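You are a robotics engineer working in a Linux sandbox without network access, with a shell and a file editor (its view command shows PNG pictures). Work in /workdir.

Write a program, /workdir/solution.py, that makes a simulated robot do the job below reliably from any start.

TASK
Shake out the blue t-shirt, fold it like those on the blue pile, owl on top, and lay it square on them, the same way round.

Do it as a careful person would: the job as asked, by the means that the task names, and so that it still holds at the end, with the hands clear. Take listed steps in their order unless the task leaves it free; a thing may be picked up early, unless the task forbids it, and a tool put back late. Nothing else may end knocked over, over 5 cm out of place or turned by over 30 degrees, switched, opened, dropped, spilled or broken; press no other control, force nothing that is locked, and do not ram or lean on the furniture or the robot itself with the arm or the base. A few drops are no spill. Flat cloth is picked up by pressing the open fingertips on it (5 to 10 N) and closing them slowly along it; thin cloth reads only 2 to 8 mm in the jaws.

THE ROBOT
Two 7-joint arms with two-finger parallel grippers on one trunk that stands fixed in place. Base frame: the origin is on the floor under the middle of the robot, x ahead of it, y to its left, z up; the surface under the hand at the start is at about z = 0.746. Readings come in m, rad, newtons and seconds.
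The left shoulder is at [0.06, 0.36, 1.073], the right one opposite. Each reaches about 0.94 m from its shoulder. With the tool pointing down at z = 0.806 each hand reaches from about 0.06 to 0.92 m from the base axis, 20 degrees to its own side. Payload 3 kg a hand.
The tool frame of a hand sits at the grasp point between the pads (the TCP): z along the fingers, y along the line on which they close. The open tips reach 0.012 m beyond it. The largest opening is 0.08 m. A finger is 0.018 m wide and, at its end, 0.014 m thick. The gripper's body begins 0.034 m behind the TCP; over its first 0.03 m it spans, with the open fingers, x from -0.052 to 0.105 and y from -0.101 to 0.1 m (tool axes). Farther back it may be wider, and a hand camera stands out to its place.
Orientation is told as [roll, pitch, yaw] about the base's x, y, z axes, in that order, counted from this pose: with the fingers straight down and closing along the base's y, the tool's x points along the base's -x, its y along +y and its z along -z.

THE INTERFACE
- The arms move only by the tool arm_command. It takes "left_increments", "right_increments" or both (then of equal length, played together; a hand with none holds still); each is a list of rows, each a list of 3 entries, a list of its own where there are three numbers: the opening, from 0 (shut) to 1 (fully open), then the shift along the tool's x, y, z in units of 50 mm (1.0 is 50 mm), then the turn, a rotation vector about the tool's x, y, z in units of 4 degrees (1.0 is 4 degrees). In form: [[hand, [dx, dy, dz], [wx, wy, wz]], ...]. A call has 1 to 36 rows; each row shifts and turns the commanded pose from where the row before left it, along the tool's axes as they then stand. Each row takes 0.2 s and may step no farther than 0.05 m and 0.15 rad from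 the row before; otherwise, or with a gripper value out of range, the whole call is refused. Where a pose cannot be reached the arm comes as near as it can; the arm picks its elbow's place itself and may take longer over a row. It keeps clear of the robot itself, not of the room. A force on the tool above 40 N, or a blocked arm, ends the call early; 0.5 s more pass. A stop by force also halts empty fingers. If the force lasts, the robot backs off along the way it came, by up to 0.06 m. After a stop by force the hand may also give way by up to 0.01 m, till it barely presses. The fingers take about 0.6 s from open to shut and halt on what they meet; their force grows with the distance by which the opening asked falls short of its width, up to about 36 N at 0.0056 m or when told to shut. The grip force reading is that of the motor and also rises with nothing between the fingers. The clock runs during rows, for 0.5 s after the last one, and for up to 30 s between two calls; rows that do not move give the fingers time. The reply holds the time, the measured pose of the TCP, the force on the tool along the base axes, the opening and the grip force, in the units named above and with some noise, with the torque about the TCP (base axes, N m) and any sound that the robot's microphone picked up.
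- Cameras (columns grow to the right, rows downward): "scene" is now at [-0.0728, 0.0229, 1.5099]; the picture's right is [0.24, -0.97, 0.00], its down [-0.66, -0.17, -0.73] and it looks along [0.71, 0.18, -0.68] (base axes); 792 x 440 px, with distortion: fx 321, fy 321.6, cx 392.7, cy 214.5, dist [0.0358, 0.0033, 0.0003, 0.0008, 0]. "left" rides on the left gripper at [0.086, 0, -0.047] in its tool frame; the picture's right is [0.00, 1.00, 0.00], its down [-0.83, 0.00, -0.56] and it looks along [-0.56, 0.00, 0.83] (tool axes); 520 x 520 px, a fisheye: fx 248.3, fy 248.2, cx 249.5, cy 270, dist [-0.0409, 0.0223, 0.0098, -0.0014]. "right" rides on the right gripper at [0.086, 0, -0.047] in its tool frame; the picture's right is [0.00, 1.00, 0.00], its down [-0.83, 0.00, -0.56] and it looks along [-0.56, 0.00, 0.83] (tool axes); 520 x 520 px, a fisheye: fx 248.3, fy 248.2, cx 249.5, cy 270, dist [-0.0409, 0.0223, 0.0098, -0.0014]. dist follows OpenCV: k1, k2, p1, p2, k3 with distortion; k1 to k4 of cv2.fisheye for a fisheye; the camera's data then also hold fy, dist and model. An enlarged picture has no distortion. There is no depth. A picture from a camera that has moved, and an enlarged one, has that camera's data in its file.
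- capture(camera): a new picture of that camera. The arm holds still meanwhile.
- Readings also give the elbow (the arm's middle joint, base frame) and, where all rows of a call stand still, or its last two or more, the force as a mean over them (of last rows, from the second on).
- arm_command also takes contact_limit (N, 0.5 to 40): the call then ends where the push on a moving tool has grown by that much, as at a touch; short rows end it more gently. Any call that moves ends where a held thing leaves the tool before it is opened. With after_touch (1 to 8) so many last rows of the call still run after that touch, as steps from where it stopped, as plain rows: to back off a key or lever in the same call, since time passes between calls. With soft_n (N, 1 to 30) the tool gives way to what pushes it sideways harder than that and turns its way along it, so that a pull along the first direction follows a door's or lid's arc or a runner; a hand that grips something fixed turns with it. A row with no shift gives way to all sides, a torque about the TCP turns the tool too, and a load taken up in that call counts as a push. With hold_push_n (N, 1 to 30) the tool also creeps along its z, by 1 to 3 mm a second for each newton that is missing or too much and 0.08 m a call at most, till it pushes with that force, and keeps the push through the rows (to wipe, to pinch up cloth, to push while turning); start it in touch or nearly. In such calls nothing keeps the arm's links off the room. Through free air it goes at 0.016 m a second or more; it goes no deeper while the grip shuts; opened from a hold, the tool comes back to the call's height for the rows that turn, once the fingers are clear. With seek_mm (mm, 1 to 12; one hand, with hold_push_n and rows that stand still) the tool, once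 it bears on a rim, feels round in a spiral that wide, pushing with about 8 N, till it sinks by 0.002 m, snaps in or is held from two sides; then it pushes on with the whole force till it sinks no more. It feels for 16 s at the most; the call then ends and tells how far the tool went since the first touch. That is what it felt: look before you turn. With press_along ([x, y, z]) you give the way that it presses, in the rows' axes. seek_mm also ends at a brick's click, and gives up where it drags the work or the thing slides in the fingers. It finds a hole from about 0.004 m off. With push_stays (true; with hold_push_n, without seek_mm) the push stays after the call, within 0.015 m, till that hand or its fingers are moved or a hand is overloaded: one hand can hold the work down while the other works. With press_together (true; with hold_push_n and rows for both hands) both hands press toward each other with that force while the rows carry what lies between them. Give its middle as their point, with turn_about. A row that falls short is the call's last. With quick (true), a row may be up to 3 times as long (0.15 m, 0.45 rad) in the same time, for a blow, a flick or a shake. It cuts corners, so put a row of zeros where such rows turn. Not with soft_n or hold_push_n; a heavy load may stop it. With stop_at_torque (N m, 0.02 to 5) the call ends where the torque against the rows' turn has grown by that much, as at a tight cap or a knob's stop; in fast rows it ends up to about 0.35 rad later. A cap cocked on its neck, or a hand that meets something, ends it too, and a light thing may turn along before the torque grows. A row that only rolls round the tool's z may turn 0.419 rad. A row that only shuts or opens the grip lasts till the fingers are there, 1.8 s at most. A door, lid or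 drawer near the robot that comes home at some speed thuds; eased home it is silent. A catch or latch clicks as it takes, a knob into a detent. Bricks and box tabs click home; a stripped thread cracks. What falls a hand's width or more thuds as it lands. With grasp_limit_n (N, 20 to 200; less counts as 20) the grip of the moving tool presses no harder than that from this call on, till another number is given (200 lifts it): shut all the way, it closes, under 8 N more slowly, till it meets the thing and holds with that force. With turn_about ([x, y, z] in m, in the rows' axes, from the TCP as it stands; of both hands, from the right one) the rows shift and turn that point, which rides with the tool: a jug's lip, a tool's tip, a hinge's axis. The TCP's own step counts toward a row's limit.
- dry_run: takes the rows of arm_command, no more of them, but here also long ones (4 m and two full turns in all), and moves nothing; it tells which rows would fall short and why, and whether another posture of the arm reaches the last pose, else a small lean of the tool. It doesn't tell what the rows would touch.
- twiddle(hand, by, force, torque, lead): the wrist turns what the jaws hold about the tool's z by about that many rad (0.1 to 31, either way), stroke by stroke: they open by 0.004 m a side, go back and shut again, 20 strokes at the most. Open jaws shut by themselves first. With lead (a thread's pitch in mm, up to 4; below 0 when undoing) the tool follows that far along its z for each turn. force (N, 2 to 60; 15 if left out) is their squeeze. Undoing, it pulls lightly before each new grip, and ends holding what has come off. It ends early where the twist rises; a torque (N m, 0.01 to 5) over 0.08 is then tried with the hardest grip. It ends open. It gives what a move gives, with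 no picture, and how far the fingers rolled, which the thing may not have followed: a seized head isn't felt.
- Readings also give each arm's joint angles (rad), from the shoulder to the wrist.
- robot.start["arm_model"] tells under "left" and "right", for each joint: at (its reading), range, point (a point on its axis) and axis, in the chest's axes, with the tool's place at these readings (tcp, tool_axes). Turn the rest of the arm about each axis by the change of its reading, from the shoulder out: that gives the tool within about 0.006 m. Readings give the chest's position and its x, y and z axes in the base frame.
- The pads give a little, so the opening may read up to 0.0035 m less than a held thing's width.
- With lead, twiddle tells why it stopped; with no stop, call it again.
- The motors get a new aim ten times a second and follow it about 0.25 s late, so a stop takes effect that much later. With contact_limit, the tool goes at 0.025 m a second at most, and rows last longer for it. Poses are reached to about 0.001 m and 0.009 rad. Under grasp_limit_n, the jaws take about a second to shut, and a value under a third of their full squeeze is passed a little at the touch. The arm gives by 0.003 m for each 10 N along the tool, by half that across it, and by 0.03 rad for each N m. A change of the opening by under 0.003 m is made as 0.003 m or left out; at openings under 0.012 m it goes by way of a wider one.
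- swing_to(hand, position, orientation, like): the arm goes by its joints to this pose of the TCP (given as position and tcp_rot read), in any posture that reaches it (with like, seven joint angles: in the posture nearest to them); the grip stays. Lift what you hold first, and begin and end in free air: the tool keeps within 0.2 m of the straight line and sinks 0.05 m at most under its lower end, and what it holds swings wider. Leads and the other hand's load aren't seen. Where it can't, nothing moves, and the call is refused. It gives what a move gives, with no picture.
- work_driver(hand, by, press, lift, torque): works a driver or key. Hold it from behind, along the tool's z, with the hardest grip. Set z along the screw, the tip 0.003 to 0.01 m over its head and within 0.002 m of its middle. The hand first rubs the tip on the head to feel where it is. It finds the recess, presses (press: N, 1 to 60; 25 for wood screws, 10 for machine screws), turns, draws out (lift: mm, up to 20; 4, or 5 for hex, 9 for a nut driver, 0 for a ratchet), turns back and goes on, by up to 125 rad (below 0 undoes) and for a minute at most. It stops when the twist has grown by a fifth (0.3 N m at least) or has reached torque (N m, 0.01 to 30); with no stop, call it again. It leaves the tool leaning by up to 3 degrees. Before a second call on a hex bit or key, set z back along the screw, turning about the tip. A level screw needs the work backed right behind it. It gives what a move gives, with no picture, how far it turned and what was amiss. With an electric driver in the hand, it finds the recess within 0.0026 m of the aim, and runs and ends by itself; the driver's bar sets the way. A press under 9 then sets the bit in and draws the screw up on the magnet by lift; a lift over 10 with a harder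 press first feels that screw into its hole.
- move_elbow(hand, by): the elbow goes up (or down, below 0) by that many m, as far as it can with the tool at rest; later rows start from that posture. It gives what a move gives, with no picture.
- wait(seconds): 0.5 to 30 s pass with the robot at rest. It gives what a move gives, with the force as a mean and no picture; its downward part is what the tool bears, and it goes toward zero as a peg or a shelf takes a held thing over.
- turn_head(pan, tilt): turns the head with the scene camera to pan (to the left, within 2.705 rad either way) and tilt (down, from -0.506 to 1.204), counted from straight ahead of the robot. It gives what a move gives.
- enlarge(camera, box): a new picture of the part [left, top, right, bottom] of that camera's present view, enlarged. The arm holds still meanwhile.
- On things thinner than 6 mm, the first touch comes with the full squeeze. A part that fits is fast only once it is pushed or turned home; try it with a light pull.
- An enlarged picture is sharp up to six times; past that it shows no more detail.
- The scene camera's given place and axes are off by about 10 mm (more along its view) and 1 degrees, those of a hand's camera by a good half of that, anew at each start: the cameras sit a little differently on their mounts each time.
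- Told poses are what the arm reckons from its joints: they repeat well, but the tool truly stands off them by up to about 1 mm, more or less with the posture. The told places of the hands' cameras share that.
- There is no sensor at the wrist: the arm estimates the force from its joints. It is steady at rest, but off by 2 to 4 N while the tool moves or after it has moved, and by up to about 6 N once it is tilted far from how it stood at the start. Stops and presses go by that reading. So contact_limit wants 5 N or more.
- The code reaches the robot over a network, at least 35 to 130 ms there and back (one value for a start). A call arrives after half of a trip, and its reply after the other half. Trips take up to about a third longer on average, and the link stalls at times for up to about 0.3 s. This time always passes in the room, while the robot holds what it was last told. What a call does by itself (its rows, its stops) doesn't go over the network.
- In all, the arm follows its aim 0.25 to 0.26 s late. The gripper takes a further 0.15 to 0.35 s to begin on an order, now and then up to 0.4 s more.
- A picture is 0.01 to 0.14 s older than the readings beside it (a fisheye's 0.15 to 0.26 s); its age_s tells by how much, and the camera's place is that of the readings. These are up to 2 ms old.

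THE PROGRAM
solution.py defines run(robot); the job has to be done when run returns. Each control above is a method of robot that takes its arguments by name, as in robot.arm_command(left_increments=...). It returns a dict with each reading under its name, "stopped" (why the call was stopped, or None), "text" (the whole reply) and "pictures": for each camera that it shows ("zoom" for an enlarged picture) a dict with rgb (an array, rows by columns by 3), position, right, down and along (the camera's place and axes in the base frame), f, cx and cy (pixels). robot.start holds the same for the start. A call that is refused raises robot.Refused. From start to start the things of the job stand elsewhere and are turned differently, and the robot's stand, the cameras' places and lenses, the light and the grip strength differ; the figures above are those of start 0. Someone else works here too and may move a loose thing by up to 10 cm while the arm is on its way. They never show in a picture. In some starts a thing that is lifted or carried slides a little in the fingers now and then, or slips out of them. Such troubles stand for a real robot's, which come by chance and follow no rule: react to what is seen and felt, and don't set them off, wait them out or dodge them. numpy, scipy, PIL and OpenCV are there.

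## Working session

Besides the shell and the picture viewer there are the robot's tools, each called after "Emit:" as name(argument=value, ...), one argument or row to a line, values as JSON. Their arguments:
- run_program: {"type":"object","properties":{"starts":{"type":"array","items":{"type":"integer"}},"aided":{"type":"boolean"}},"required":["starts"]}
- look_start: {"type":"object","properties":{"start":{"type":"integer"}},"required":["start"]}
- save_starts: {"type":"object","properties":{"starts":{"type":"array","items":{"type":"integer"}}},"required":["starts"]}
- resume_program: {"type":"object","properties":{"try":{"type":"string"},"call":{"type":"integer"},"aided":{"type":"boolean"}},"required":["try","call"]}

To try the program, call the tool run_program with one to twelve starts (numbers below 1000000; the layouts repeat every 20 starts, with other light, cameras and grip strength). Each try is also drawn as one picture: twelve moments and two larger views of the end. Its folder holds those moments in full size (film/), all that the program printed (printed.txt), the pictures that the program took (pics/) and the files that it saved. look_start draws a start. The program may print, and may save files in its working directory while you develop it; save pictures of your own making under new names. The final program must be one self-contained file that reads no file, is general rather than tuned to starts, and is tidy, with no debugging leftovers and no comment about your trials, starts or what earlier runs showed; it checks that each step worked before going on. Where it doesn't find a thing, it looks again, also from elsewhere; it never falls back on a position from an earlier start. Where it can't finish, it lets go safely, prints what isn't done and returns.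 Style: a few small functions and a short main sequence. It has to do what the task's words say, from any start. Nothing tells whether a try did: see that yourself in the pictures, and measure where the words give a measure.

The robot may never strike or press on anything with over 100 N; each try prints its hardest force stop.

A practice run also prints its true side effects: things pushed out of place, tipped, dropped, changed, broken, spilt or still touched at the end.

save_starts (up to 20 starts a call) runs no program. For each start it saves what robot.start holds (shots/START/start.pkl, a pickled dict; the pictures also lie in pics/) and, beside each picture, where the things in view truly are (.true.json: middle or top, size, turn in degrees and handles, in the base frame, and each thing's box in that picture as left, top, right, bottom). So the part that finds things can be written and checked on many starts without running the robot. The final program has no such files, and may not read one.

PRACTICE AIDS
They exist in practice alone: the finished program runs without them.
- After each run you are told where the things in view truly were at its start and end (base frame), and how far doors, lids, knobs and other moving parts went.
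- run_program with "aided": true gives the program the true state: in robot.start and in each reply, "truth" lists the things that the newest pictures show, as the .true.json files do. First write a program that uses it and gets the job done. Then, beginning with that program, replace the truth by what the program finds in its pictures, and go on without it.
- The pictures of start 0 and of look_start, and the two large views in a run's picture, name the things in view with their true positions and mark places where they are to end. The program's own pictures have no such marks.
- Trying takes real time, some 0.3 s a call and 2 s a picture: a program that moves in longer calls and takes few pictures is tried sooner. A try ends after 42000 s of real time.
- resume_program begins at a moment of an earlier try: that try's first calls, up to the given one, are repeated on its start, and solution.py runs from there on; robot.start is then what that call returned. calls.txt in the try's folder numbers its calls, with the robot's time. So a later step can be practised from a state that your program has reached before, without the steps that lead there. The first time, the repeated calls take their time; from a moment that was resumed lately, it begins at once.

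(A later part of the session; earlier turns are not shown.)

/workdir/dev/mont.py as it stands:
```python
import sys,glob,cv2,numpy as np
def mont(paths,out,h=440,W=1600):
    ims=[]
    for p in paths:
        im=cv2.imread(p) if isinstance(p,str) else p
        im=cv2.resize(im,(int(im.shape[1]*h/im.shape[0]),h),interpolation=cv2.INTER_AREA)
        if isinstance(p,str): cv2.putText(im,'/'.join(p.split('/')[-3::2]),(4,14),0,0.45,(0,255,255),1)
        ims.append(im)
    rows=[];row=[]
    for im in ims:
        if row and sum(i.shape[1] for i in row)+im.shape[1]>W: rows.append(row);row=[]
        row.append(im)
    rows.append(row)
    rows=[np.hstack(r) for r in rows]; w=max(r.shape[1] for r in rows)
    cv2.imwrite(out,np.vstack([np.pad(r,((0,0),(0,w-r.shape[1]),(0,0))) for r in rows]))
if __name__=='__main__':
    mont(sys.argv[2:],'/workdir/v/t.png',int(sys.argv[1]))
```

View /workdir/v/t.png

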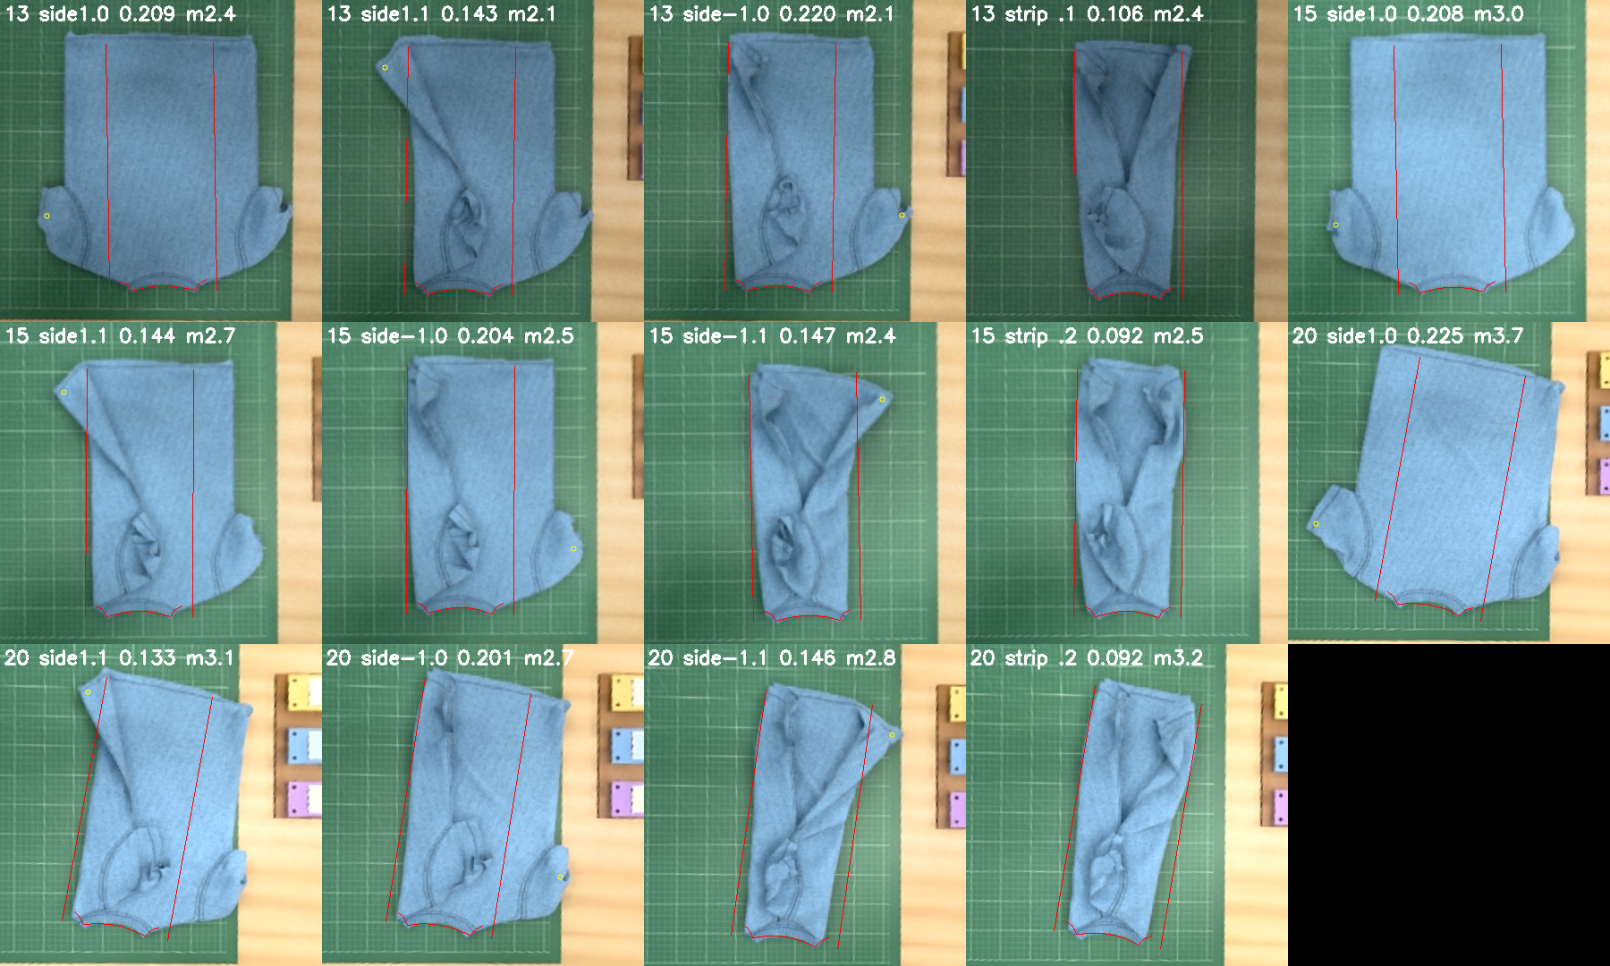

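```bash
cd /workdir/dev && ls && cat build.sh && cat head.py mot.py
```

```text
build.sh
dbg.py
e1.py
e2.py
e3.py
e4.py
e5.py
e6.py
e7.py
e8.py
e9.py
fold.py
geo.py
head.py
lib.py
mont.py
mot.py
see.py
sn.py
t1.py
t2.py
t3.py
t_cal.py
tv.py
unf.py
vis.py
x6.py
x_common.py
#!/bin/bash
cd /workdir/dev
cat "$@" > /workdir/solution.py
python3 -m py_compile /workdir/solution.py && echo built
"""Shakes out the blue t-shirt, folds it like those on the pile and lays it on them."""

import cv2
import numpy as np
from scipy import ndimage, optimize
from scipy.spatial import cKDTree
from scipy.spatial.transform import Rotation as Rot

HANDS = ("left", "right")
SIDE = {"left": 1, "right": -1}
DOWN = np.diag([-1.0, 1.0, -1.0])
FULL_OPENING = 0.08
TIP = 0.012


def other(hand):
    return HANDS[hand == "left"]


def unit(v):
    v = np.asarray(v, float)
    return v / max(np.linalg.norm(v), 1e-9)


def heading(v):
    return np.arctan2(v[1], v[0])


def along(angle):
    return np.array([np.cos(angle), np.sin(angle)])


def wrap(angle, middle=0.0, period=2 * np.pi):
    return (angle - middle + period / 2) % period + middle - period / 2


def pose(xy, z, yaw=0.0, lean=(0.0, 0.0)):
    """A tool pose as one vector; lean is the angle by which the fingers point along x and y."""
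    return np.array([xy[0], xy[1], z, yaw, lean[0], lean[1]], float)


def axes(p):
    return (Rot.from_rotvec([p[5], -p[4], 0]) * Rot.from_rotvec([0, 0, p[3]])).as_matrix() @ DOWN


class Arms:
    """Moves the hands through poses in the base frame and keeps the newest readings."""

    def __init__(self, robot):
        self.robot, self.state = robot, dict(robot.start)
        chest = np.array(self.state["chest position"])
        self.shoulder = {h: chest + self.state["arm_model"][h]["point"][0] for h in HANDS}
        self.opening = {h: min(self.width(h), FULL_OPENING) if self.width(h) > 0.02 else 0.0 for h in HANDS}

    def call(self, name, **arguments):
        reply = getattr(self.robot, name)(**arguments)
        self.state.update(reply)
        return reply

    def width(self, hand):
        return self.state[hand + "_grip_width"]

    def azimuth(self, hand, xy):
        return heading(np.asarray(xy)[:2] - self.shoulder[hand][:2])

    def easy_yaw(self, hand, xy):
        """The middle of the wrist's range of turn at this place."""
        return self.azimuth(hand, xy) - 0.785 * SIDE[hand]

    def at(self, hand):
        position = self.state[hand + "_position"]
        turn = Rot.from_euler("xyz", self.state[hand + "_tcp_rot"])
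        fingers = turn.apply([0, 0, -1])
        lean = unit(fingers[:2]) * np.arccos(np.clip(-fingers[2], -1, 1))
        yaw = heading((Rot.from_rotvec([-lean[1], lean[0], 0]) * turn).apply([1, 0, 0]))
        return pose(position, position[2], wrap(yaw, self.easy_yaw(hand, position)), lean)

    def stretch(self, hand, p):
        """Distance from the shoulder to the wrist in this pose."""
        fingers = axes(p)[:, 2]
        out = np.append(along(self.azimuth(hand, p)), 0)
        wrist = p[:3] - 0.207 * fingers - 0.088 * unit(out - fingers * (out @ fingers))
        return np.linalg.norm(wrist - self.shoulder[hand])

    def reachable(self, hand, p):
        """The pose, leaning just as far as the arm's length demands."""
        p = np.array(p, float)
        for _ in range(60):
            length = self.stretch(hand, p)
            if 0.24 <= length <= 0.70:
                break
            p[4:] += 0.01 * along(self.azimuth(hand, p)) * (1 if length > 0.70 else -1)
        return p

    def play(self, tracks, **options):
        """Runs, for each hand, a list of (pose, opening), one to a row."""
        last = {h: self.at(h) for h in tracks}
        for first in range(0, max(map(len, tracks.values())), 36):
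            increments = {}
            for hand, track in tracks.items():
                rows = increments[hand + "_increments"] = []
                for p, opening in track[first:first + 36]:
                    back = axes(last[hand]).T
                    shift = back @ (p - last[hand])[:3] / 0.05
                    turn = Rot.from_matrix(back @ axes(p)).as_rotvec(degrees=True) / 4
                    rows.append([float(opening / FULL_OPENING), shift.tolist(), turn.tolist()])
                    last[hand], self.opening[hand] = p, opening
            reply = self.call("arm_command", **increments, **options)
            if reply["stopped"]:
                return False
        return True

    def move(self, ways, opening=None, step=0.048, rest=0, gently=False, **options):
        """Takes each hand through its list of poses, all hands in step. False if it didn't get there."""
        last = {h: self.at(h) for h in ways}
        tracks = {h: [] for h in ways}
        for k in range(max(map(len, ways.values()))):
            goal = {h: self.reachable(h, way[min(k, len(way) - 1)]) for h, way in ways.items()}
            legs = [goal[h] - last[h] for h in ways]
            rows = int(np.ceil(max(max(np.linalg.norm(d[:3]) / step, np.linalg.norm(d[3:]) / 0.135, 1) for d in legs)))
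            shares = np.linspace(0, 1, rows + 1)
            if gently:
                shares = (1 - np.cos(np.linspace(0, np.pi, max(int(1.6 * rows) + 2, 9)))) / 2
            for hand, leg in zip(ways, legs):
                grip = self.opening[hand] if opening is None else opening
                tracks[hand] += [(last[hand] + share * leg, grip) for share in shares[1:]]
            last = goal
        done = self.play({h: track + track[-1:] * rest for h, track in tracks.items()}, **options)
        return done and all(np.linalg.norm((self.at(h) - last[h])[:3]) < 0.015 for h in ways)

    def grip(self, hands, opening, rows=1, **options):
        return self.play({h: [(self.at(h), opening)] * rows for h in hands}, **options)

    def holds(self, hand):
        return self.opening[hand] == 0 and self.width(hand) > 0.001

    def capture(self, camera):
        return self.call("capture", camera=camera)["pictures"][camera]
```

```bash
cd /workdir/dev && cat vis.py see.py
```

```text
# ---------------------------------------------------------------- cameras

class Camera:
    """A picture of a hand's fisheye; mount (turn and shift) corrects the told place."""

    def __init__(self, picture, mount=np.zeros(6)):
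        self.picture = picture
        told = np.array([picture[k] for k in ("right", "down", "along")]).T
        self.axes = told @ Rot.from_rotvec(mount[:3]).as_matrix()
        self.position = np.array(picture["position"]) + told @ mount[3:]

    def rays(self, xy, z):
        points = np.concatenate([xy, np.full(np.shape(xy)[:-1] + (1,), z)], -1)
        return (points - self.position) @ self.axes

    def ground(self, rays, z):
        rays = rays @ self.axes.T
        return self.position[:2] + rays[..., :2] * (z - self.position[2]) / rays[..., 2:]

    def sample(self, xy, z):
        """Colours at these places of a level plane, and where the hand doesn't hide them."""
        x, y, depth = np.moveaxis(self.rays(xy, z), -1, 0)
        k, radius = self.picture["dist"], np.hypot(x, y) + 1e-9
        angle = np.arctan2(radius, depth)
        scale = angle * np.polyval([k[3], k[2], k[1], k[0], 1], angle ** 2) / radius
        u, v = x * scale, y * scale
        columns = (self.picture["f"] * u + self.picture["cx"]).astype("f4")
        rows = (self.picture["fy"] * v + self.picture["cy"]).astype("f4")
        rgb = cv2.remap(self.picture["rgb"].astype("f4"), columns, rows, cv2.INTER_LINEAR)
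        return rgb, (angle < 1.0) & ((v < 0.27) | ((v < 0.7) & (abs(u) < 0.3)))


class TopView:
    """A level square of the table as seen from straight above; rows run along x, columns along y."""

    def __init__(self, camera, middle, half, z, cell=0.0015):
        self.camera, self.z, self.cell = camera, z, cell
        self.corner = np.asarray(middle, float)[:2] - half
        steps = np.arange(0, 2 * half, cell)
        self.xy = self.corner + np.stack(np.meshgrid(steps, steps, indexing="ij"), -1)
        self.rgb, self.seen = camera.sample(self.xy, z)
        red, green, blue = np.moveaxis(np.log(cv2.GaussianBlur(self.rgb, (0, 0), 0.7) + 4), -1, 0)
        greenish = self.seen & (green - red > 0.2) & (green - blue > 0.05)
        tints = np.stack([blue - green, red - green], -1)
        blueness, redness = np.moveaxis(tints - np.median(tints[greenish], 0), -1, 0)
        self.mat = self.seen & (abs(blueness) < 0.2) & (redness < 0.3)
        self.blue = self.seen & (blueness > 0.27) & (blue - red > 0.15)
        self.pink = self.seen & (blueness > 0.2) & (red - green > 0.25)

    def place(self, cells):
        return self.corner + self.cell * np.asarray(cells, float)

    def patches(self, mask, least_area):
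        """The mask's connected patches with their holes filled, the largest first."""
        mask = ndimage.binary_opening(ndimage.binary_closing(mask, iterations=2), iterations=2)
        labels, count = ndimage.label(ndimage.binary_fill_holes(mask))
        found = [labels == i for i in np.flatnonzero(np.bincount(labels.ravel()) * self.cell ** 2 > least_area) if i]
        return sorted(found, key=np.sum, reverse=True)

    def grid_lines(self):
        light = np.log(self.rgb[..., 0] + 4)
        return cv2.GaussianBlur(light, (0, 0), 0.003 / self.cell) - cv2.GaussianBlur(light, (0, 0), 0.008 / self.cell)


def grid_matches(first, second, size=64, search=14):
    """Pairs of places at which two top views show the same bit of the mat's grid."""
    lines = first.grid_lines(), second.grid_lines()
    clear = ndimage.binary_erosion(ndimage.binary_closing(first.mat & second.mat, iterations=2), iterations=6)
    pairs = []
    for r, c in np.mgrid[search:len(clear) - size - search:24, search:len(clear) - size - search:24].reshape(2, -1).T:
        if not clear[r:r + size, c:c + size].all():
            continue
        window = lines[1][r - search:r + size + search, c - search:c + size + search]
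        score = cv2.matchTemplate(window, lines[0][r:r + size, c:c + size], cv2.TM_CCOEFF_NORMED)
        i, j = np.unravel_index(score.argmax(), score.shape)
        if score[i, j] > 0.5 and 0 < min(i, j) and max(i, j) < 2 * search:
            peak = [k + (a - c2) / (2 * (a - 2 * b + c2))
                    for k, (a, b, c2) in ((i, score[i - 1:i + 2, j]), (j, score[i, j - 1:j + 2]))]
            middle = np.array([r, c]) + size / 2
            pairs.append([first.place(middle), first.place(middle + peak - search)])
    return np.array(pairs).reshape(-1, 2, 2)


def fit_mount(pictures, middle, z):
    """The camera's true seat on the hand: the one with which all pictures agree on the mat."""
    mount = np.zeros(6)
    for _ in range(3):
        views = [TopView(Camera(p, mount), middle, 0.2, z) for p in pictures]
        links = []
        for i, j in zip(*np.triu_indices(len(views), 1)):
            pairs = grid_matches(views[i], views[j])
            links.append([(pictures[k], views[k].camera.rays(pairs[:, n], z)) for n, k in enumerate((i, j))])

        def misfit(m):
            gaps = [np.subtract(*(Camera(p, m).ground(rays, z) for p, rays in link)).ravel() for link in links]
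            return np.concatenate(gaps + [0.03 * m])

        mount = optimize.least_squares(misfit, mount, loss="cauchy", f_scale=0.001 if mount.any() else 0.004).x
    return mount


# ---------------------------------------------------------------- the table

class Trouble(Exception):
    """A step didn't work."""


class Frame:
    """Axes on the table: u ahead along the heading, v to the left of it."""

    def __init__(self, origin, angle):
        self.origin, self.angle = np.asarray(origin, float), angle
        self.axes = np.array([along(angle), along(angle + np.pi / 2)])

    def __call__(self, u, v):
        return self.origin + np.stack(np.broadcast_arrays(u, v), -1) @ self.axes

    def local(self, xy):
        return (np.asarray(xy)[..., :2] - self.origin) @ self.axes.T


class Cloth:
    """A blue patch in a top view."""

    def __init__(self, view, patch):
        self.view, self.patch = view, patch
        contours, _ = cv2.findContours(patch.astype("u1"), cv2.RETR_EXTERNAL, cv2.CHAIN_APPROX_NONE)
        self.outline = view.place(max(contours, key=len)[:, 0, ::-1])
        self.inside = view.xy[patch]
        self.middle, self.area = self.inside.mean(0), patch.sum() * view.cell ** 2
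        self.owl = view.xy[patch & ndimage.binary_opening(view.pink)]
        self.shows_owl = len(self.owl) * view.cell ** 2 > 0.0008
        self.whole = not (patch & ~ndimage.binary_erosion(view.seen, iterations=3)).any()

    def rectangle(self, angle):
        """The tightest rectangle, as a frame at its middle that heads about along angle, and its size."""
        turn = cv2.minAreaRect(self.outline.astype("f4"))[2]
        frame = Frame(self.middle, wrap(np.radians(turn), angle, np.pi / 2))
        low, high = frame.local(self.outline).min(0), frame.local(self.outline).max(0)
        return Frame(frame(*(low + high) / 2), frame.angle), high - low

    def squareness(self):
        return self.area / np.prod(self.rectangle(0)[1])


def eye(xy, z, yaw=0.0, tilt=0.3):
    """A pose from which the hand's camera looks down on xy."""
    return pose(xy, z, yaw, -tilt * along(yaw))


class Table:
    """What the hands' cameras and fingers have found out about the work place."""

    def __init__(self, arms):
        self.arms, self.mounts = arms, {h: np.zeros(6) for h in HANDS}
        self.z = 0.746
        self.find_mat()
        self.feel_mat()
        for hand in HANDS:
            self.calibrate(hand)

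    def clear(self, hand):
        """Takes a hand up and out of the way, to its own side."""
        p = self.arms.at(hand)
        aside = [0.42, self.right + (0.72 if hand == "left" else -0.25)]
        aside[1] = SIDE[hand] * max(SIDE[hand] * aside[1], 0.35)
        if np.linalg.norm(p[:2] - aside) > 0.05:
            lifted = np.r_[p[:2], max(p[2], self.z + 0.16), p[3:]]
            self.arms.move({hand: [lifted, pose(aside, self.z + 0.3)]})

    def picture(self, hand, p):
        now = self.arms.at(hand)
        self.arms.move({hand: [np.r_[now[:2], max(now[2], self.z + 0.12), now[3:]], p]}, FULL_OPENING, rest=1)
        return self.arms.capture(hand)

    def view(self, hand, p, middle, half, z, cell=0.0015):
        return TopView(Camera(self.picture(hand, p), self.mounts[hand]), middle, half, z, cell)

    def overview(self, y):
        return self.view("left", eye([0.56, y], self.z + 0.5), [0.6, y], 0.8, self.z, 0.003)

    def find_mat(self):
        """Finds the front and right edges of the mat."""
        self.arms.move({"right": [pose([0.45, -0.5], self.z + 0.35)]})
        for y in (0.33, 0.1, 0.55):
            view = self.overview(y)
            mats = view.patches(view.mat, 0.2)
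            if mats:
                front, right = np.percentile(view.xy[mats[0]], 0.5, axis=0)
                beside = view.xy[view.seen & (abs(view.xy[..., 0] - front - 0.15) < 0.05)]
                if beside[:, 1].min() < right - 0.03:
                    self.front, self.right = front, right
                    self.bare = np.array([front + 0.18, right + 0.25])
                    self.patches = self.cloths(view)
                    return
        raise Trouble("the mat wasn't found")

    def feel_mat(self):
        """Measures the mat's height with the fingertips."""
        spot = self.bare + [0, 0.08]
        self.arms.move({"left": [pose(spot, self.z + 0.1), pose(spot, self.z + 0.028)]}, 0.04)
        if not self.press(["left"]):
            raise Trouble("the mat wasn't felt")
        self.z = self.arms.at("left")[2] - TIP

    def press(self, hands, force=7):
        """Sinks the open fingers until they bear on what is under them."""
        for _ in range(6):
            self.arms.grip(hands, self.arms.opening[hands[0]], 5, hold_push_n=force)
            if all(self.arms.state[h + "_force"][2] > force - 2 for h in hands):
                return True
        return False

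    def calibrate(self, hand):
        self.clear(other(hand))
        pictures = [self.picture(hand, eye(self.bare + ahead * along(SIDE[hand] * yaw), self.z + height, SIDE[hand] * yaw, tilt))
                    for ahead, height, yaw, tilt in
                    ((0.06, 0.31, 0, 0.3), (0.03, 0.13, 0, 0.1), (0.03, 0.21, -1.1, 0.4), (0.03, 0.21, -2.4, 0.2))]
        self.mounts[hand] = fit_mount(pictures, self.bare, self.z)

    def cloths(self, view):
        on_mat = (view.xy[..., 0] > self.front - 0.012) & (view.xy[..., 1] > self.right - 0.055)
        return [Cloth(view, patch) for patch in view.patches((view.blue | view.pink) & on_mat, 0.008)]

    def shirt(self, near, height=0.4):
        """Looks at the shirt from above, again and from elsewhere until all of it is in view."""
        for attempt in range(4):
            hand = "left" if near[1] > -0.02 else "right"
            self.clear(other(hand))
            view = self.view(hand, eye(near + [0.06, 0], self.z + height), near, 0.36, self.z + 0.005)
            found = [c for c in self.cloths(view) if np.linalg.norm(c.middle - self.pile.origin) > 0.14]
            if found:
                cloth = min(found, key=lambda c: np.linalg.norm(c.middle - near))
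                if cloth.whole and np.linalg.norm(cloth.middle - near) < 0.09:
                    return cloth
                near = cloth.middle
            else:
                near = self.bare + [0.1, 0.12 * (attempt - 1)]
            height += 0.04
        raise Trouble("the shirt wasn't found")
```

```bash
cd /workdir/dev && cat unf.py fold.py dbg.py e9.py
```

```text
# ---------------------------------------------------------------- shaking out

WIDTH, LENGTH, SPAN = 0.31, 0.415, 0.41


def tips(cloth):
    """The two points of the outline that lie farthest apart."""
    hull = cv2.convexHull(cloth.outline.astype("f4"))[:, 0].astype(float)
    gaps = np.linalg.norm(hull[:, None] - hull, axis=-1)
    return hull[list(np.unravel_index(gaps.argmax(), gaps.shape))]


def hem(cloth, angle):
    """A frame at the middle of the hem, heading out of it about along angle; None if no end lies square."""
    best, found = 0.9, None
    for turn in np.arange(-np.pi, np.pi, 0.02):
        frame = Frame(cloth.middle, angle + turn)
        u, v = frame.local(cloth.inside[::3]).T
        band = u > u.max() - 0.12
        low, high = v[band].min(), v[band].max()
        fill = 3 * band.sum() * cloth.view.cell ** 2 / (0.12 * (high - low)) - 0.02 * abs(turn)
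        if fill > best and abs(high - low - WIDTH) < 0.035:
            best, found = fill, Frame(frame(u.max(), (low + high) / 2), frame.angle)
    return found


def corner(cloth, direction):
    """The point of the outline that lies farthest out that way."""
    return cloth.outline[np.argmax(cloth.outline @ direction)]


# ---------------------------------------------------------------- folding

COLLAR = np.array([(0.018, -0.072), (0.012, -0.061), (0.0, -0.053), (0.006, -0.03), (0.009, -0.01),
                   (0.009, 0.01), (0.006, 0.03), (0.0, 0.053), (0.012, 0.061), (0.018, 0.072)])


def locate(cloth, guess, edges):
    """The frame at the collar of the face-down shirt whose side edges lie at these v, and the collar's misfit."""
    model = np.concatenate([COLLAR] + [np.c_[np.linspace(0.22, 0.38, 6), np.full(6, v)] for v in edges])
    tree, best = cKDTree(cloth.outline), np.r_[guess.origin, guess.angle]
    for reach in (0.04, 0.012, 0.003):
        tries = best + np.mgrid[-1:1:11j, -1:1:11j, -3:3:11j].reshape(3, -1).T * reach
        gaps = np.minimum(tree.query([Frame(t[:2], t[2])(*model.T) for t in tries])[0], 0.012)
        index = np.argmin((gaps ** 1.5).sum(1))
        best = tries[index]
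    return Frame(best[:2], best[2]), gaps[index, :len(COLLAR)].mean()

import time as _time
_LOG = open("log.txt", "w")
def log(*a):
    print(*a, file=_LOG, flush=True)
def _f(v, n=3):
    return ",".join(f"{x:.{n}f}" for x in v)
def _call(self, name, **kw):
    t = _time.time()
    reply = getattr(self.robot, name)(**kw)
    self.state.update(reply)
    s = self.state
    self.n = getattr(self, "n", 0) + 1
    head = reply["text"].split("time:")[0].strip().replace("\n", " ")
    log(f"[{self.n} {name[:3]} {_time.time()-t:.0f}s t={s['time']:.0f}]", (reply.get("stopped") or head)[:130],
        *[f"{h[0]}:{_f(self.at(h)[:3])} {_f(self.at(h)[3:],2)} F{_f(s[h+'_force'],0)} w{1000*s[h+'_grip_width']:.1f} e{s[h+'_elbow'][2]:.2f}" for h in HANDS if h + "_increments" in kw])
    if name == "capture":
        shirt(self)
    return reply
Arms.call = _call
def shirt(a, quiet=False):
    for t in a.state.get('truth', []):
        if t['name'] == 'blue t-shirt':
            if not quiet:
                log('    T', *[_f(c) for c in t['own_corners']], 'N', _f(t['neck']), 'open', t['lies_open'], 'top', t['top_z'])
            return t
import os as _os, pickle as _pickle
RUN = int(_os.path.basename(_os.getcwd())[:3])
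START = int(_os.getcwd().split("start")[-1].split("_")[0])

_n = [0]
def snap(cloth, name="", pts=(), lines=()):
    v = cloth.view
    im = np.ascontiguousarray(np.clip(v.rgb, 0, 255).astype("u1")[::-1, ::-1, ::-1])
    def px(xy):
        c = (np.asarray(xy)[..., :2] - v.corner) / v.cell; n = len(v.rgb) - 1
        return np.round(np.stack([n - c[..., 1], n - c[..., 0]], -1)).astype(int)
    for p in pts:
        cv2.circle(im, px(p), 3, (0, 255, 255))
    for l in lines:
        cv2.polylines(im, [px(np.array(l))], False, (0, 0, 255))
    c = px(cloth.middle); r = int(0.27 / v.cell)
    im = np.pad(im, ((r, r), (r, r), (0, 0)))[c[1]:c[1] + 2 * r, c[0]:c[0] + 2 * r].copy()
    _n[0] += 1
    cv2.putText(im, f"{START} {name}", (4, 22), 0, 0.7, (255, 255, 255), 2)
    cv2.imwrite(f"snap{_n[0]:02d}_{name.split(' ')[0]}.png", im)
    log("snap", _n[0], name)

def work_frame(table):
    collar = np.array([table.front + 0.06, max(table.right + 0.22, 0.0)])
    reach = np.linalg.norm(collar + [0.39, -0.07] - table.arms.shoulder["right"][:2])
    return Frame(collar, -np.clip((reach - 0.79) / 0.27, 0, 0.2))

def raised(p, z):
    return np.r_[p[:2], max(p[2], z), p[3:]]

def grab(table, spots, opening=0.045, thick=0.0, over=0.14):
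    arms = table.arms
    def at(p, z):
        return np.r_[p[:2], table.z + z, p[3:]]
    ok = arms.move({h: [raised(arms.at(h), table.z + over), at(p, over), at(p, 0.04 + thick), at(p, 0.02 + thick)] for h, p in spots.items()}, opening)
    if not ok: log("NOT ARRIVED")
    table.press(list(spots))
    arms.grip(spots, 0.0)
    log("grab", [round(1000 * arms.width(h), 1) for h in spots])
    return all(arms.holds(h) for h in spots)

def pair(table, frame, u, half, height, turn=np.pi / 2, lean=0.0, splay=0.0):
    return {h: pose(frame(u, SIDE[h] * half), table.z + TIP + height, frame.angle - SIDE[h] * turn, frame.axes.T @ [lean, -SIDE[h] * splay]) for h in HANDS}

def carry(table, frame, half, way, splay=0.0, **options):
    ps = [pair(table, frame, w[0], half, w[1], lean=w[2] if len(w) > 2 else 0.0, splay=splay) for w in way]
    ok = table.arms.move({h: [p[h] for p in ps] for h in HANDS}, **options)
    if not ok: log("NOT ARRIVED")
    return ok

def tip_spot(cloth, tip):
    return cloth.inside[np.linalg.norm(cloth.inside - tip, axis=1) < 0.028].mean(0)

def shake(table, frame, half, u, height):
    carry(table, frame, half, [(u + 0.02, height + 0.13)] * 2 + [(u - 0.02, height)] * 2 + [(u + 0.02, height + 0.13)] * 2 + [(u, height)] * 2, quick=True, step=0.145)

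def unfold(table, frame, near):
    arms = table.arms
    for attempt in range(3):
        cloth = table.shirt(near, 0.33)
        near = cloth.middle
        a, b = sorted(tips(cloth), key=lambda p: p[1] - 0.5 * p[0])
        snap(cloth, "heap", [a, b])
        out = heading(a - b)
        A, B = tip_spot(cloth, a), tip_spot(cloth, b)
        away = A - arms.shoulder["right"][:2]
        if np.linalg.norm(away) > 0.8:
            yaw = wrap(out, arms.easy_yaw("left", A), np.pi)
            grab(table, {"left": pose(A, 0, yaw)}, over=0.16)
            goal = A - unit(away) * max(np.linalg.norm(away) - 0.76, 0.06)
            turn = wrap(heading(goal - near) - out)
            arms.move({"left": [pose(A + 0.005 * along(out), table.z + 0.04, yaw), pose((A + goal) / 2 + 0.01 * along(out), table.z + 0.04, yaw + turn / 2), pose(goal, table.z + 0.022, yaw + turn)]})
            arms.grip(["left"], 0.045)
            continue
        spots = {"right": pose(A, 0, wrap(out + np.pi, arms.easy_yaw("right", A))), "left": pose(B, 0, wrap(out, arms.easy_yaw("left", B)))}
        arms.move({h: [p + np.r_[SIDE[h] * -0.08 * along(out), table.z + 0.22, 0, 0, 0]] for h, p in spots.items()})
        if grab(table, spots, over=0.16):
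            break
        arms.grip(HANDS, 0.045)
    arms.move({h: [arms.at(h) + np.r_[-SIDE[h] * 0.04 * along(out), 0.15, 0, 0, 0]] for h in HANDS})
    carry(table, frame, 0.2, [(0.3, 0.4)], gently=True)
    shake(table, frame, 0.2, 0.3, 0.38)
    carry(table, frame, 0.205, [(0.39, 0.34)], gently=True)
    carry(table, frame, 0.205, [(0.06, 0.02)], gently=True)
    arms.grip(HANDS, 0.05)
    cloth = table.shirt(frame(0.2, 0))
    end = hem(cloth, frame.angle)
    snap(cloth, "lay1")
    corners = {h: corner(cloth, along(end.angle + SIDE[h] * np.pi / 4)) for h in HANDS}
    end = Frame((corners["left"] + corners["right"]) / 2, heading(corners["left"] - corners["right"]) - np.pi / 2)
    half = np.linalg.norm(corners["left"] - corners["right"]) / 2 - 0.015
    grab(table, pair(table, end, -0.01, half, 0))
    carry(table, frame, half, [(0.28, 0.12), (0.12, 0.3)])
    carry(table, frame, half, [(-0.04, 0.44)], gently=True)
    carry(table, frame, half, [(0.02, 0.33), (0.09, 0.32), (0.3, 0.12), (0.395, 0.012)], step=0.035)
    arms.grip(HANDS, 0.045)

def arc(start, end, height, rest, tilt, n=8):
    return [(start + (end - start) * (1 - np.cos(t)) / 2, height * np.sin(t) + rest * t / np.pi, -np.sign(end - start) * tilt * t / np.pi) for t in np.linspace(0, np.pi, n + 1)[1:]]

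def flip(table, frame, spot, fold, rise):
    arms = table.arms
    u, v = frame.local(spot)
    hand = "left" if np.linalg.norm(spot - arms.shoulder["left"][:2]) < 0.76 else "right"
    yaw = wrap(frame.angle, arms.easy_yaw(hand, spot), np.pi)
    table.clear(other(hand))
    if grab(table, {hand: pose(spot, 0, yaw)}, thick=0.004):
        arms.move({hand: [pose(frame(u, w), table.z + TIP + h, yaw, lean * frame.axes[1]) for w, h, lean in arc(v, 2 * fold - v, rise * abs(v - fold), 0.022, 0.35)]})
    arms.grip([hand], 0.04)

def fold_sides(table, frame, F, rise):
    for side, edges in ((1, [-0.157]), (-1, [0.09])):
        for attempt in range(5):
            cloth = table.shirt(frame(0.2, 0))
            frame, misfit = locate(cloth, frame, edges if attempt or side < 0 else [-0.157, 0.157])
            u, v = frame.local(cloth.outline).T
            out = side * v
            zone = (u < 0.2) if out[u < 0.2].max() > 0.125 else (u > 0.36) if out[u > 0.36].max() > 0.115 else u > 0
            top = out[zone].max()
            name = f"side{side}.{attempt} {top:.3f} m{1000*misfit:.1f}"
            lines = [frame(*COLLAR.T), frame([0, 0.415], 0.09), frame([0, 0.415], -0.09)]
            if top < 0.112 or attempt == 4:
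                if side < 0:
                    snap(cloth, "strip " + name[6:], [], lines)
                break
            tip = np.median(cloth.outline[zone & (out > top - 0.004)], axis=0)
            spot = tip_spot(cloth, tip)
            snap(cloth, name, [spot], lines)
            log("frame", frame.origin.round(3), round(frame.angle, 3))
            flip(table, frame, spot, side * F, rise)
    return locate(cloth, frame, [0.09, -0.09])[0], cloth

def run(robot):
    arms = Arms(robot)
    table = Table(arms)
    pile = max((c for c in table.patches if c.shows_owl), key=Cloth.squareness)
    table.pile = pile.rectangle(0)[0]
    near = min((c for c in table.patches if c is not pile), key=lambda c: np.linalg.norm(c.middle - table.bare)).middle
    frame = work_frame(table)
    k = START % 12
    S, T, rise = k % 2, k // 2 % 3, [0.55, 0.8][k // 6]
    log("frame", frame.origin, frame.angle, "z", table.z, "S", S, "T", T, "rise", rise)
    unfold(table, frame, near)
    frame, cloth = fold_sides(table, frame, 0.086, rise)
    u, v = frame.local(cloth.outline).T
    length = np.median(u[(abs(v) < 0.05) & (u > 0.3)])
    log("length", length)
    arms.move({h: [p] for h, p in pair(table, frame, 0.22, 0.2, 0.22, turn=1.0).items()})
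    if S == 0:
        grab(table, pair(table, frame, 0.022, 0.07, 0, splay=0.15), thick=0.004)
        carry(table, frame, 0.07, arc(0.022, 0.405, 0.15, 0.035, 0.5, 10), splay=0.15)
    else:
        grab(table, pair(table, frame, length - 0.012, 0.068, 0, splay=0.15), thick=0.004)
        carry(table, frame, 0.068, arc(length - 0.012, 0.455 - length + 0.012, 0.14, 0.035, 0.5, 10), splay=0.15)
    arms.grip(HANDS, 0.04)
    carry(table, frame, 0.1, [(frame.local(arms.at("left"))[0], 0.14)], splay=0.15)
    cloth = table.shirt(frame([0.3, 0.11][S], 0), 0.3)
    rect, size = cloth.rectangle(frame.angle)
    snap(cloth, f"cross S{S+1} {size[0]:.3f}x{size[1]:.3f}")
    top = table.z + 0.042
    view = table.view("left", eye(table.pile.origin + [0.05, 0], top + 0.28), table.pile.origin, 0.2, top - 0.005)
    pile = max(table.cloths(view), key=lambda c: c.area)
    table.pile, psize = pile.rectangle(0)
    snap(pile, f"pile {psize[0]:.3f}x{psize[1]:.3f}")
    goal = Frame([table.pile.origin[0] + 0.02, max(table.right + 0.12, 0.1)], table.pile.angle)
    arms.move({h: [p] for h, p in pair(table, rect, 0, 0.2, 0.22, turn=1.0).items()})
    e = size[0] / 2 - 0.016
    half = max(size[1] / 2 - 0.022, 0.068)
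    grab(table, pair(table, rect, [-e, e][S], half, 0, splay=0.15), 0.055, thick=0.01)
    if S == 0:
        carry(table, rect, half, [(-e, 0.02)], splay=0.15)
        carry(table, goal, half, [(-e, 0.015)], splay=0.15, step=0.03)
    else:
        carry(table, rect, half, [(e - 0.02, 0.08), (e - 0.08, 0.17), (e - 0.1, 0.26)], splay=0.15, step=0.03)
        carry(table, goal, half, [(e + 0.06, 0.24)], splay=0.15, gently=True)
        carry(table, goal, half, [(e - 0.0, 0.17), (-e + 0.05, 0.07), (-e, 0.02)], splay=0.15, step=0.025)
    arms.grip(HANDS, 0.055)
    carry(table, goal, 0.1, [(-e, 0.14)], splay=0.15)
    cloth = table.shirt(goal.origin, 0.3)
    rect, size = cloth.rectangle(goal.angle)
    snap(cloth, f"packet S{S+1} {size[0]:.3f}x{size[1]:.3f}")
    spot = rect(0, size[1] / 2 - 0.014)
    grab(table, {"left": pose(spot, 0, rect.angle)}, 0.06, thick=0.012)
    P = table.pile
    w = psize[1] / 2
    h = [0.02, 0.05, 0.09][T]
    way = [pose(spot, table.z + TIP + 0.015, rect.angle), pose(P(0, -w - 0.09), table.z + TIP + 0.02, P.angle), pose(P(0, -w - 0.01), top + TIP + h, P.angle), pose(P(0, 0.0), top + TIP + h, P.angle), pose(P(0, size[1] / 2 - 0.014), top + TIP + 0.012, P.angle)]
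    arms.move({"left": way}, step=0.025)
    arms.grip(["left"], 0.06)
    arms.move({"left": [arms.at("left") + [0, 0, 0.1, 0, 0, 0]]})
    view = table.view("left", eye(P.origin + [0.05, 0], top + 0.28), P.origin, 0.27, top + 0.01)
    snap(max(table.cloths(view), key=lambda c: c.area), f"end S{S+1} T{T}", [], [P(np.array([-1, -1, 1, 1, -1]) * psize[0] / 2, np.array([-1, 1, 1, -1, -1]) * w)])
    table.picture("left", pose(P(0.0, -0.2), top + 0.1, np.pi / 2, (0, 0.2)))
    table.clear("left")
```

```bash
cd /workdir && ls && ls runs 2>/dev/null | tail -30; cat dev/sn.py; cat dev/lib.py
```

```text
__pycache__
dev
pics
runs
shots
solution.py
start0
v
007_start4
007_start8
008_start14
009_start14
010_start14
011_start14
012_start0
012_start1
012_start10
012_start11
012_start2
012_start3
012_start4
012_start5
012_start6
012_start7
012_start8
012_start9
013_start12
013_start13
013_start14
013_start15
013_start16
013_start17
013_start18
013_start19
013_start20
013_start21
013_start22
013_start23
import sys,glob,re,cv2
from mont import mont
# sn.py RUN pattern height
run,pat,h=sys.argv[1],sys.argv[2],int(sys.argv[3])
ds=sorted(glob.glob(f'../runs/{run}_start*'),key=lambda d:int(d.split('start')[1]))
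if len(sys.argv)>4: ds=[d for d in ds if d.split('start')[1] in sys.argv[4].split(',')]
ims=[cv2.imread(f) for d in ds for f in sorted(glob.glob(d+'/snap*.png')) if re.search(pat,f.split('/')[-1])]
mont(ims,'/workdir/v/t.png',h,1620)
import json,glob
for f in ('head.py','mot.py','vis.py','see.py','unf.py'):
    exec(open('/workdir/dev/'+f).read())
def load(path):
    p = json.load(open(path.replace('.png','.json')))
    p['rgb'] = cv2.imread(path)[...,::-1].copy()
    return p
def pics(run, cam=''):
    return [f for f in sorted(glob.glob(f'/workdir/runs/{run}/pics/*{cam}.png')) if '000_' not in f]
def show(view):
    return np.ascontiguousarray(np.clip(view.rgb,0,255).astype('u1')[::-1,::-1,::-1])
def px(view, xy):
    c=(np.asarray(xy)[...,:2]-view.corner)/view.cell; n=len(view.rgb)-1
    return np.round(np.stack([n-c[...,1],n-c[...,0]],-1)).astype(int)
from mont import mont
```

```bash
cd /workdir/dev && python3 sn.py 013 'strip|cross|end|pile' 270 12,14,16,17,22,18
```

```text
(no output)
```

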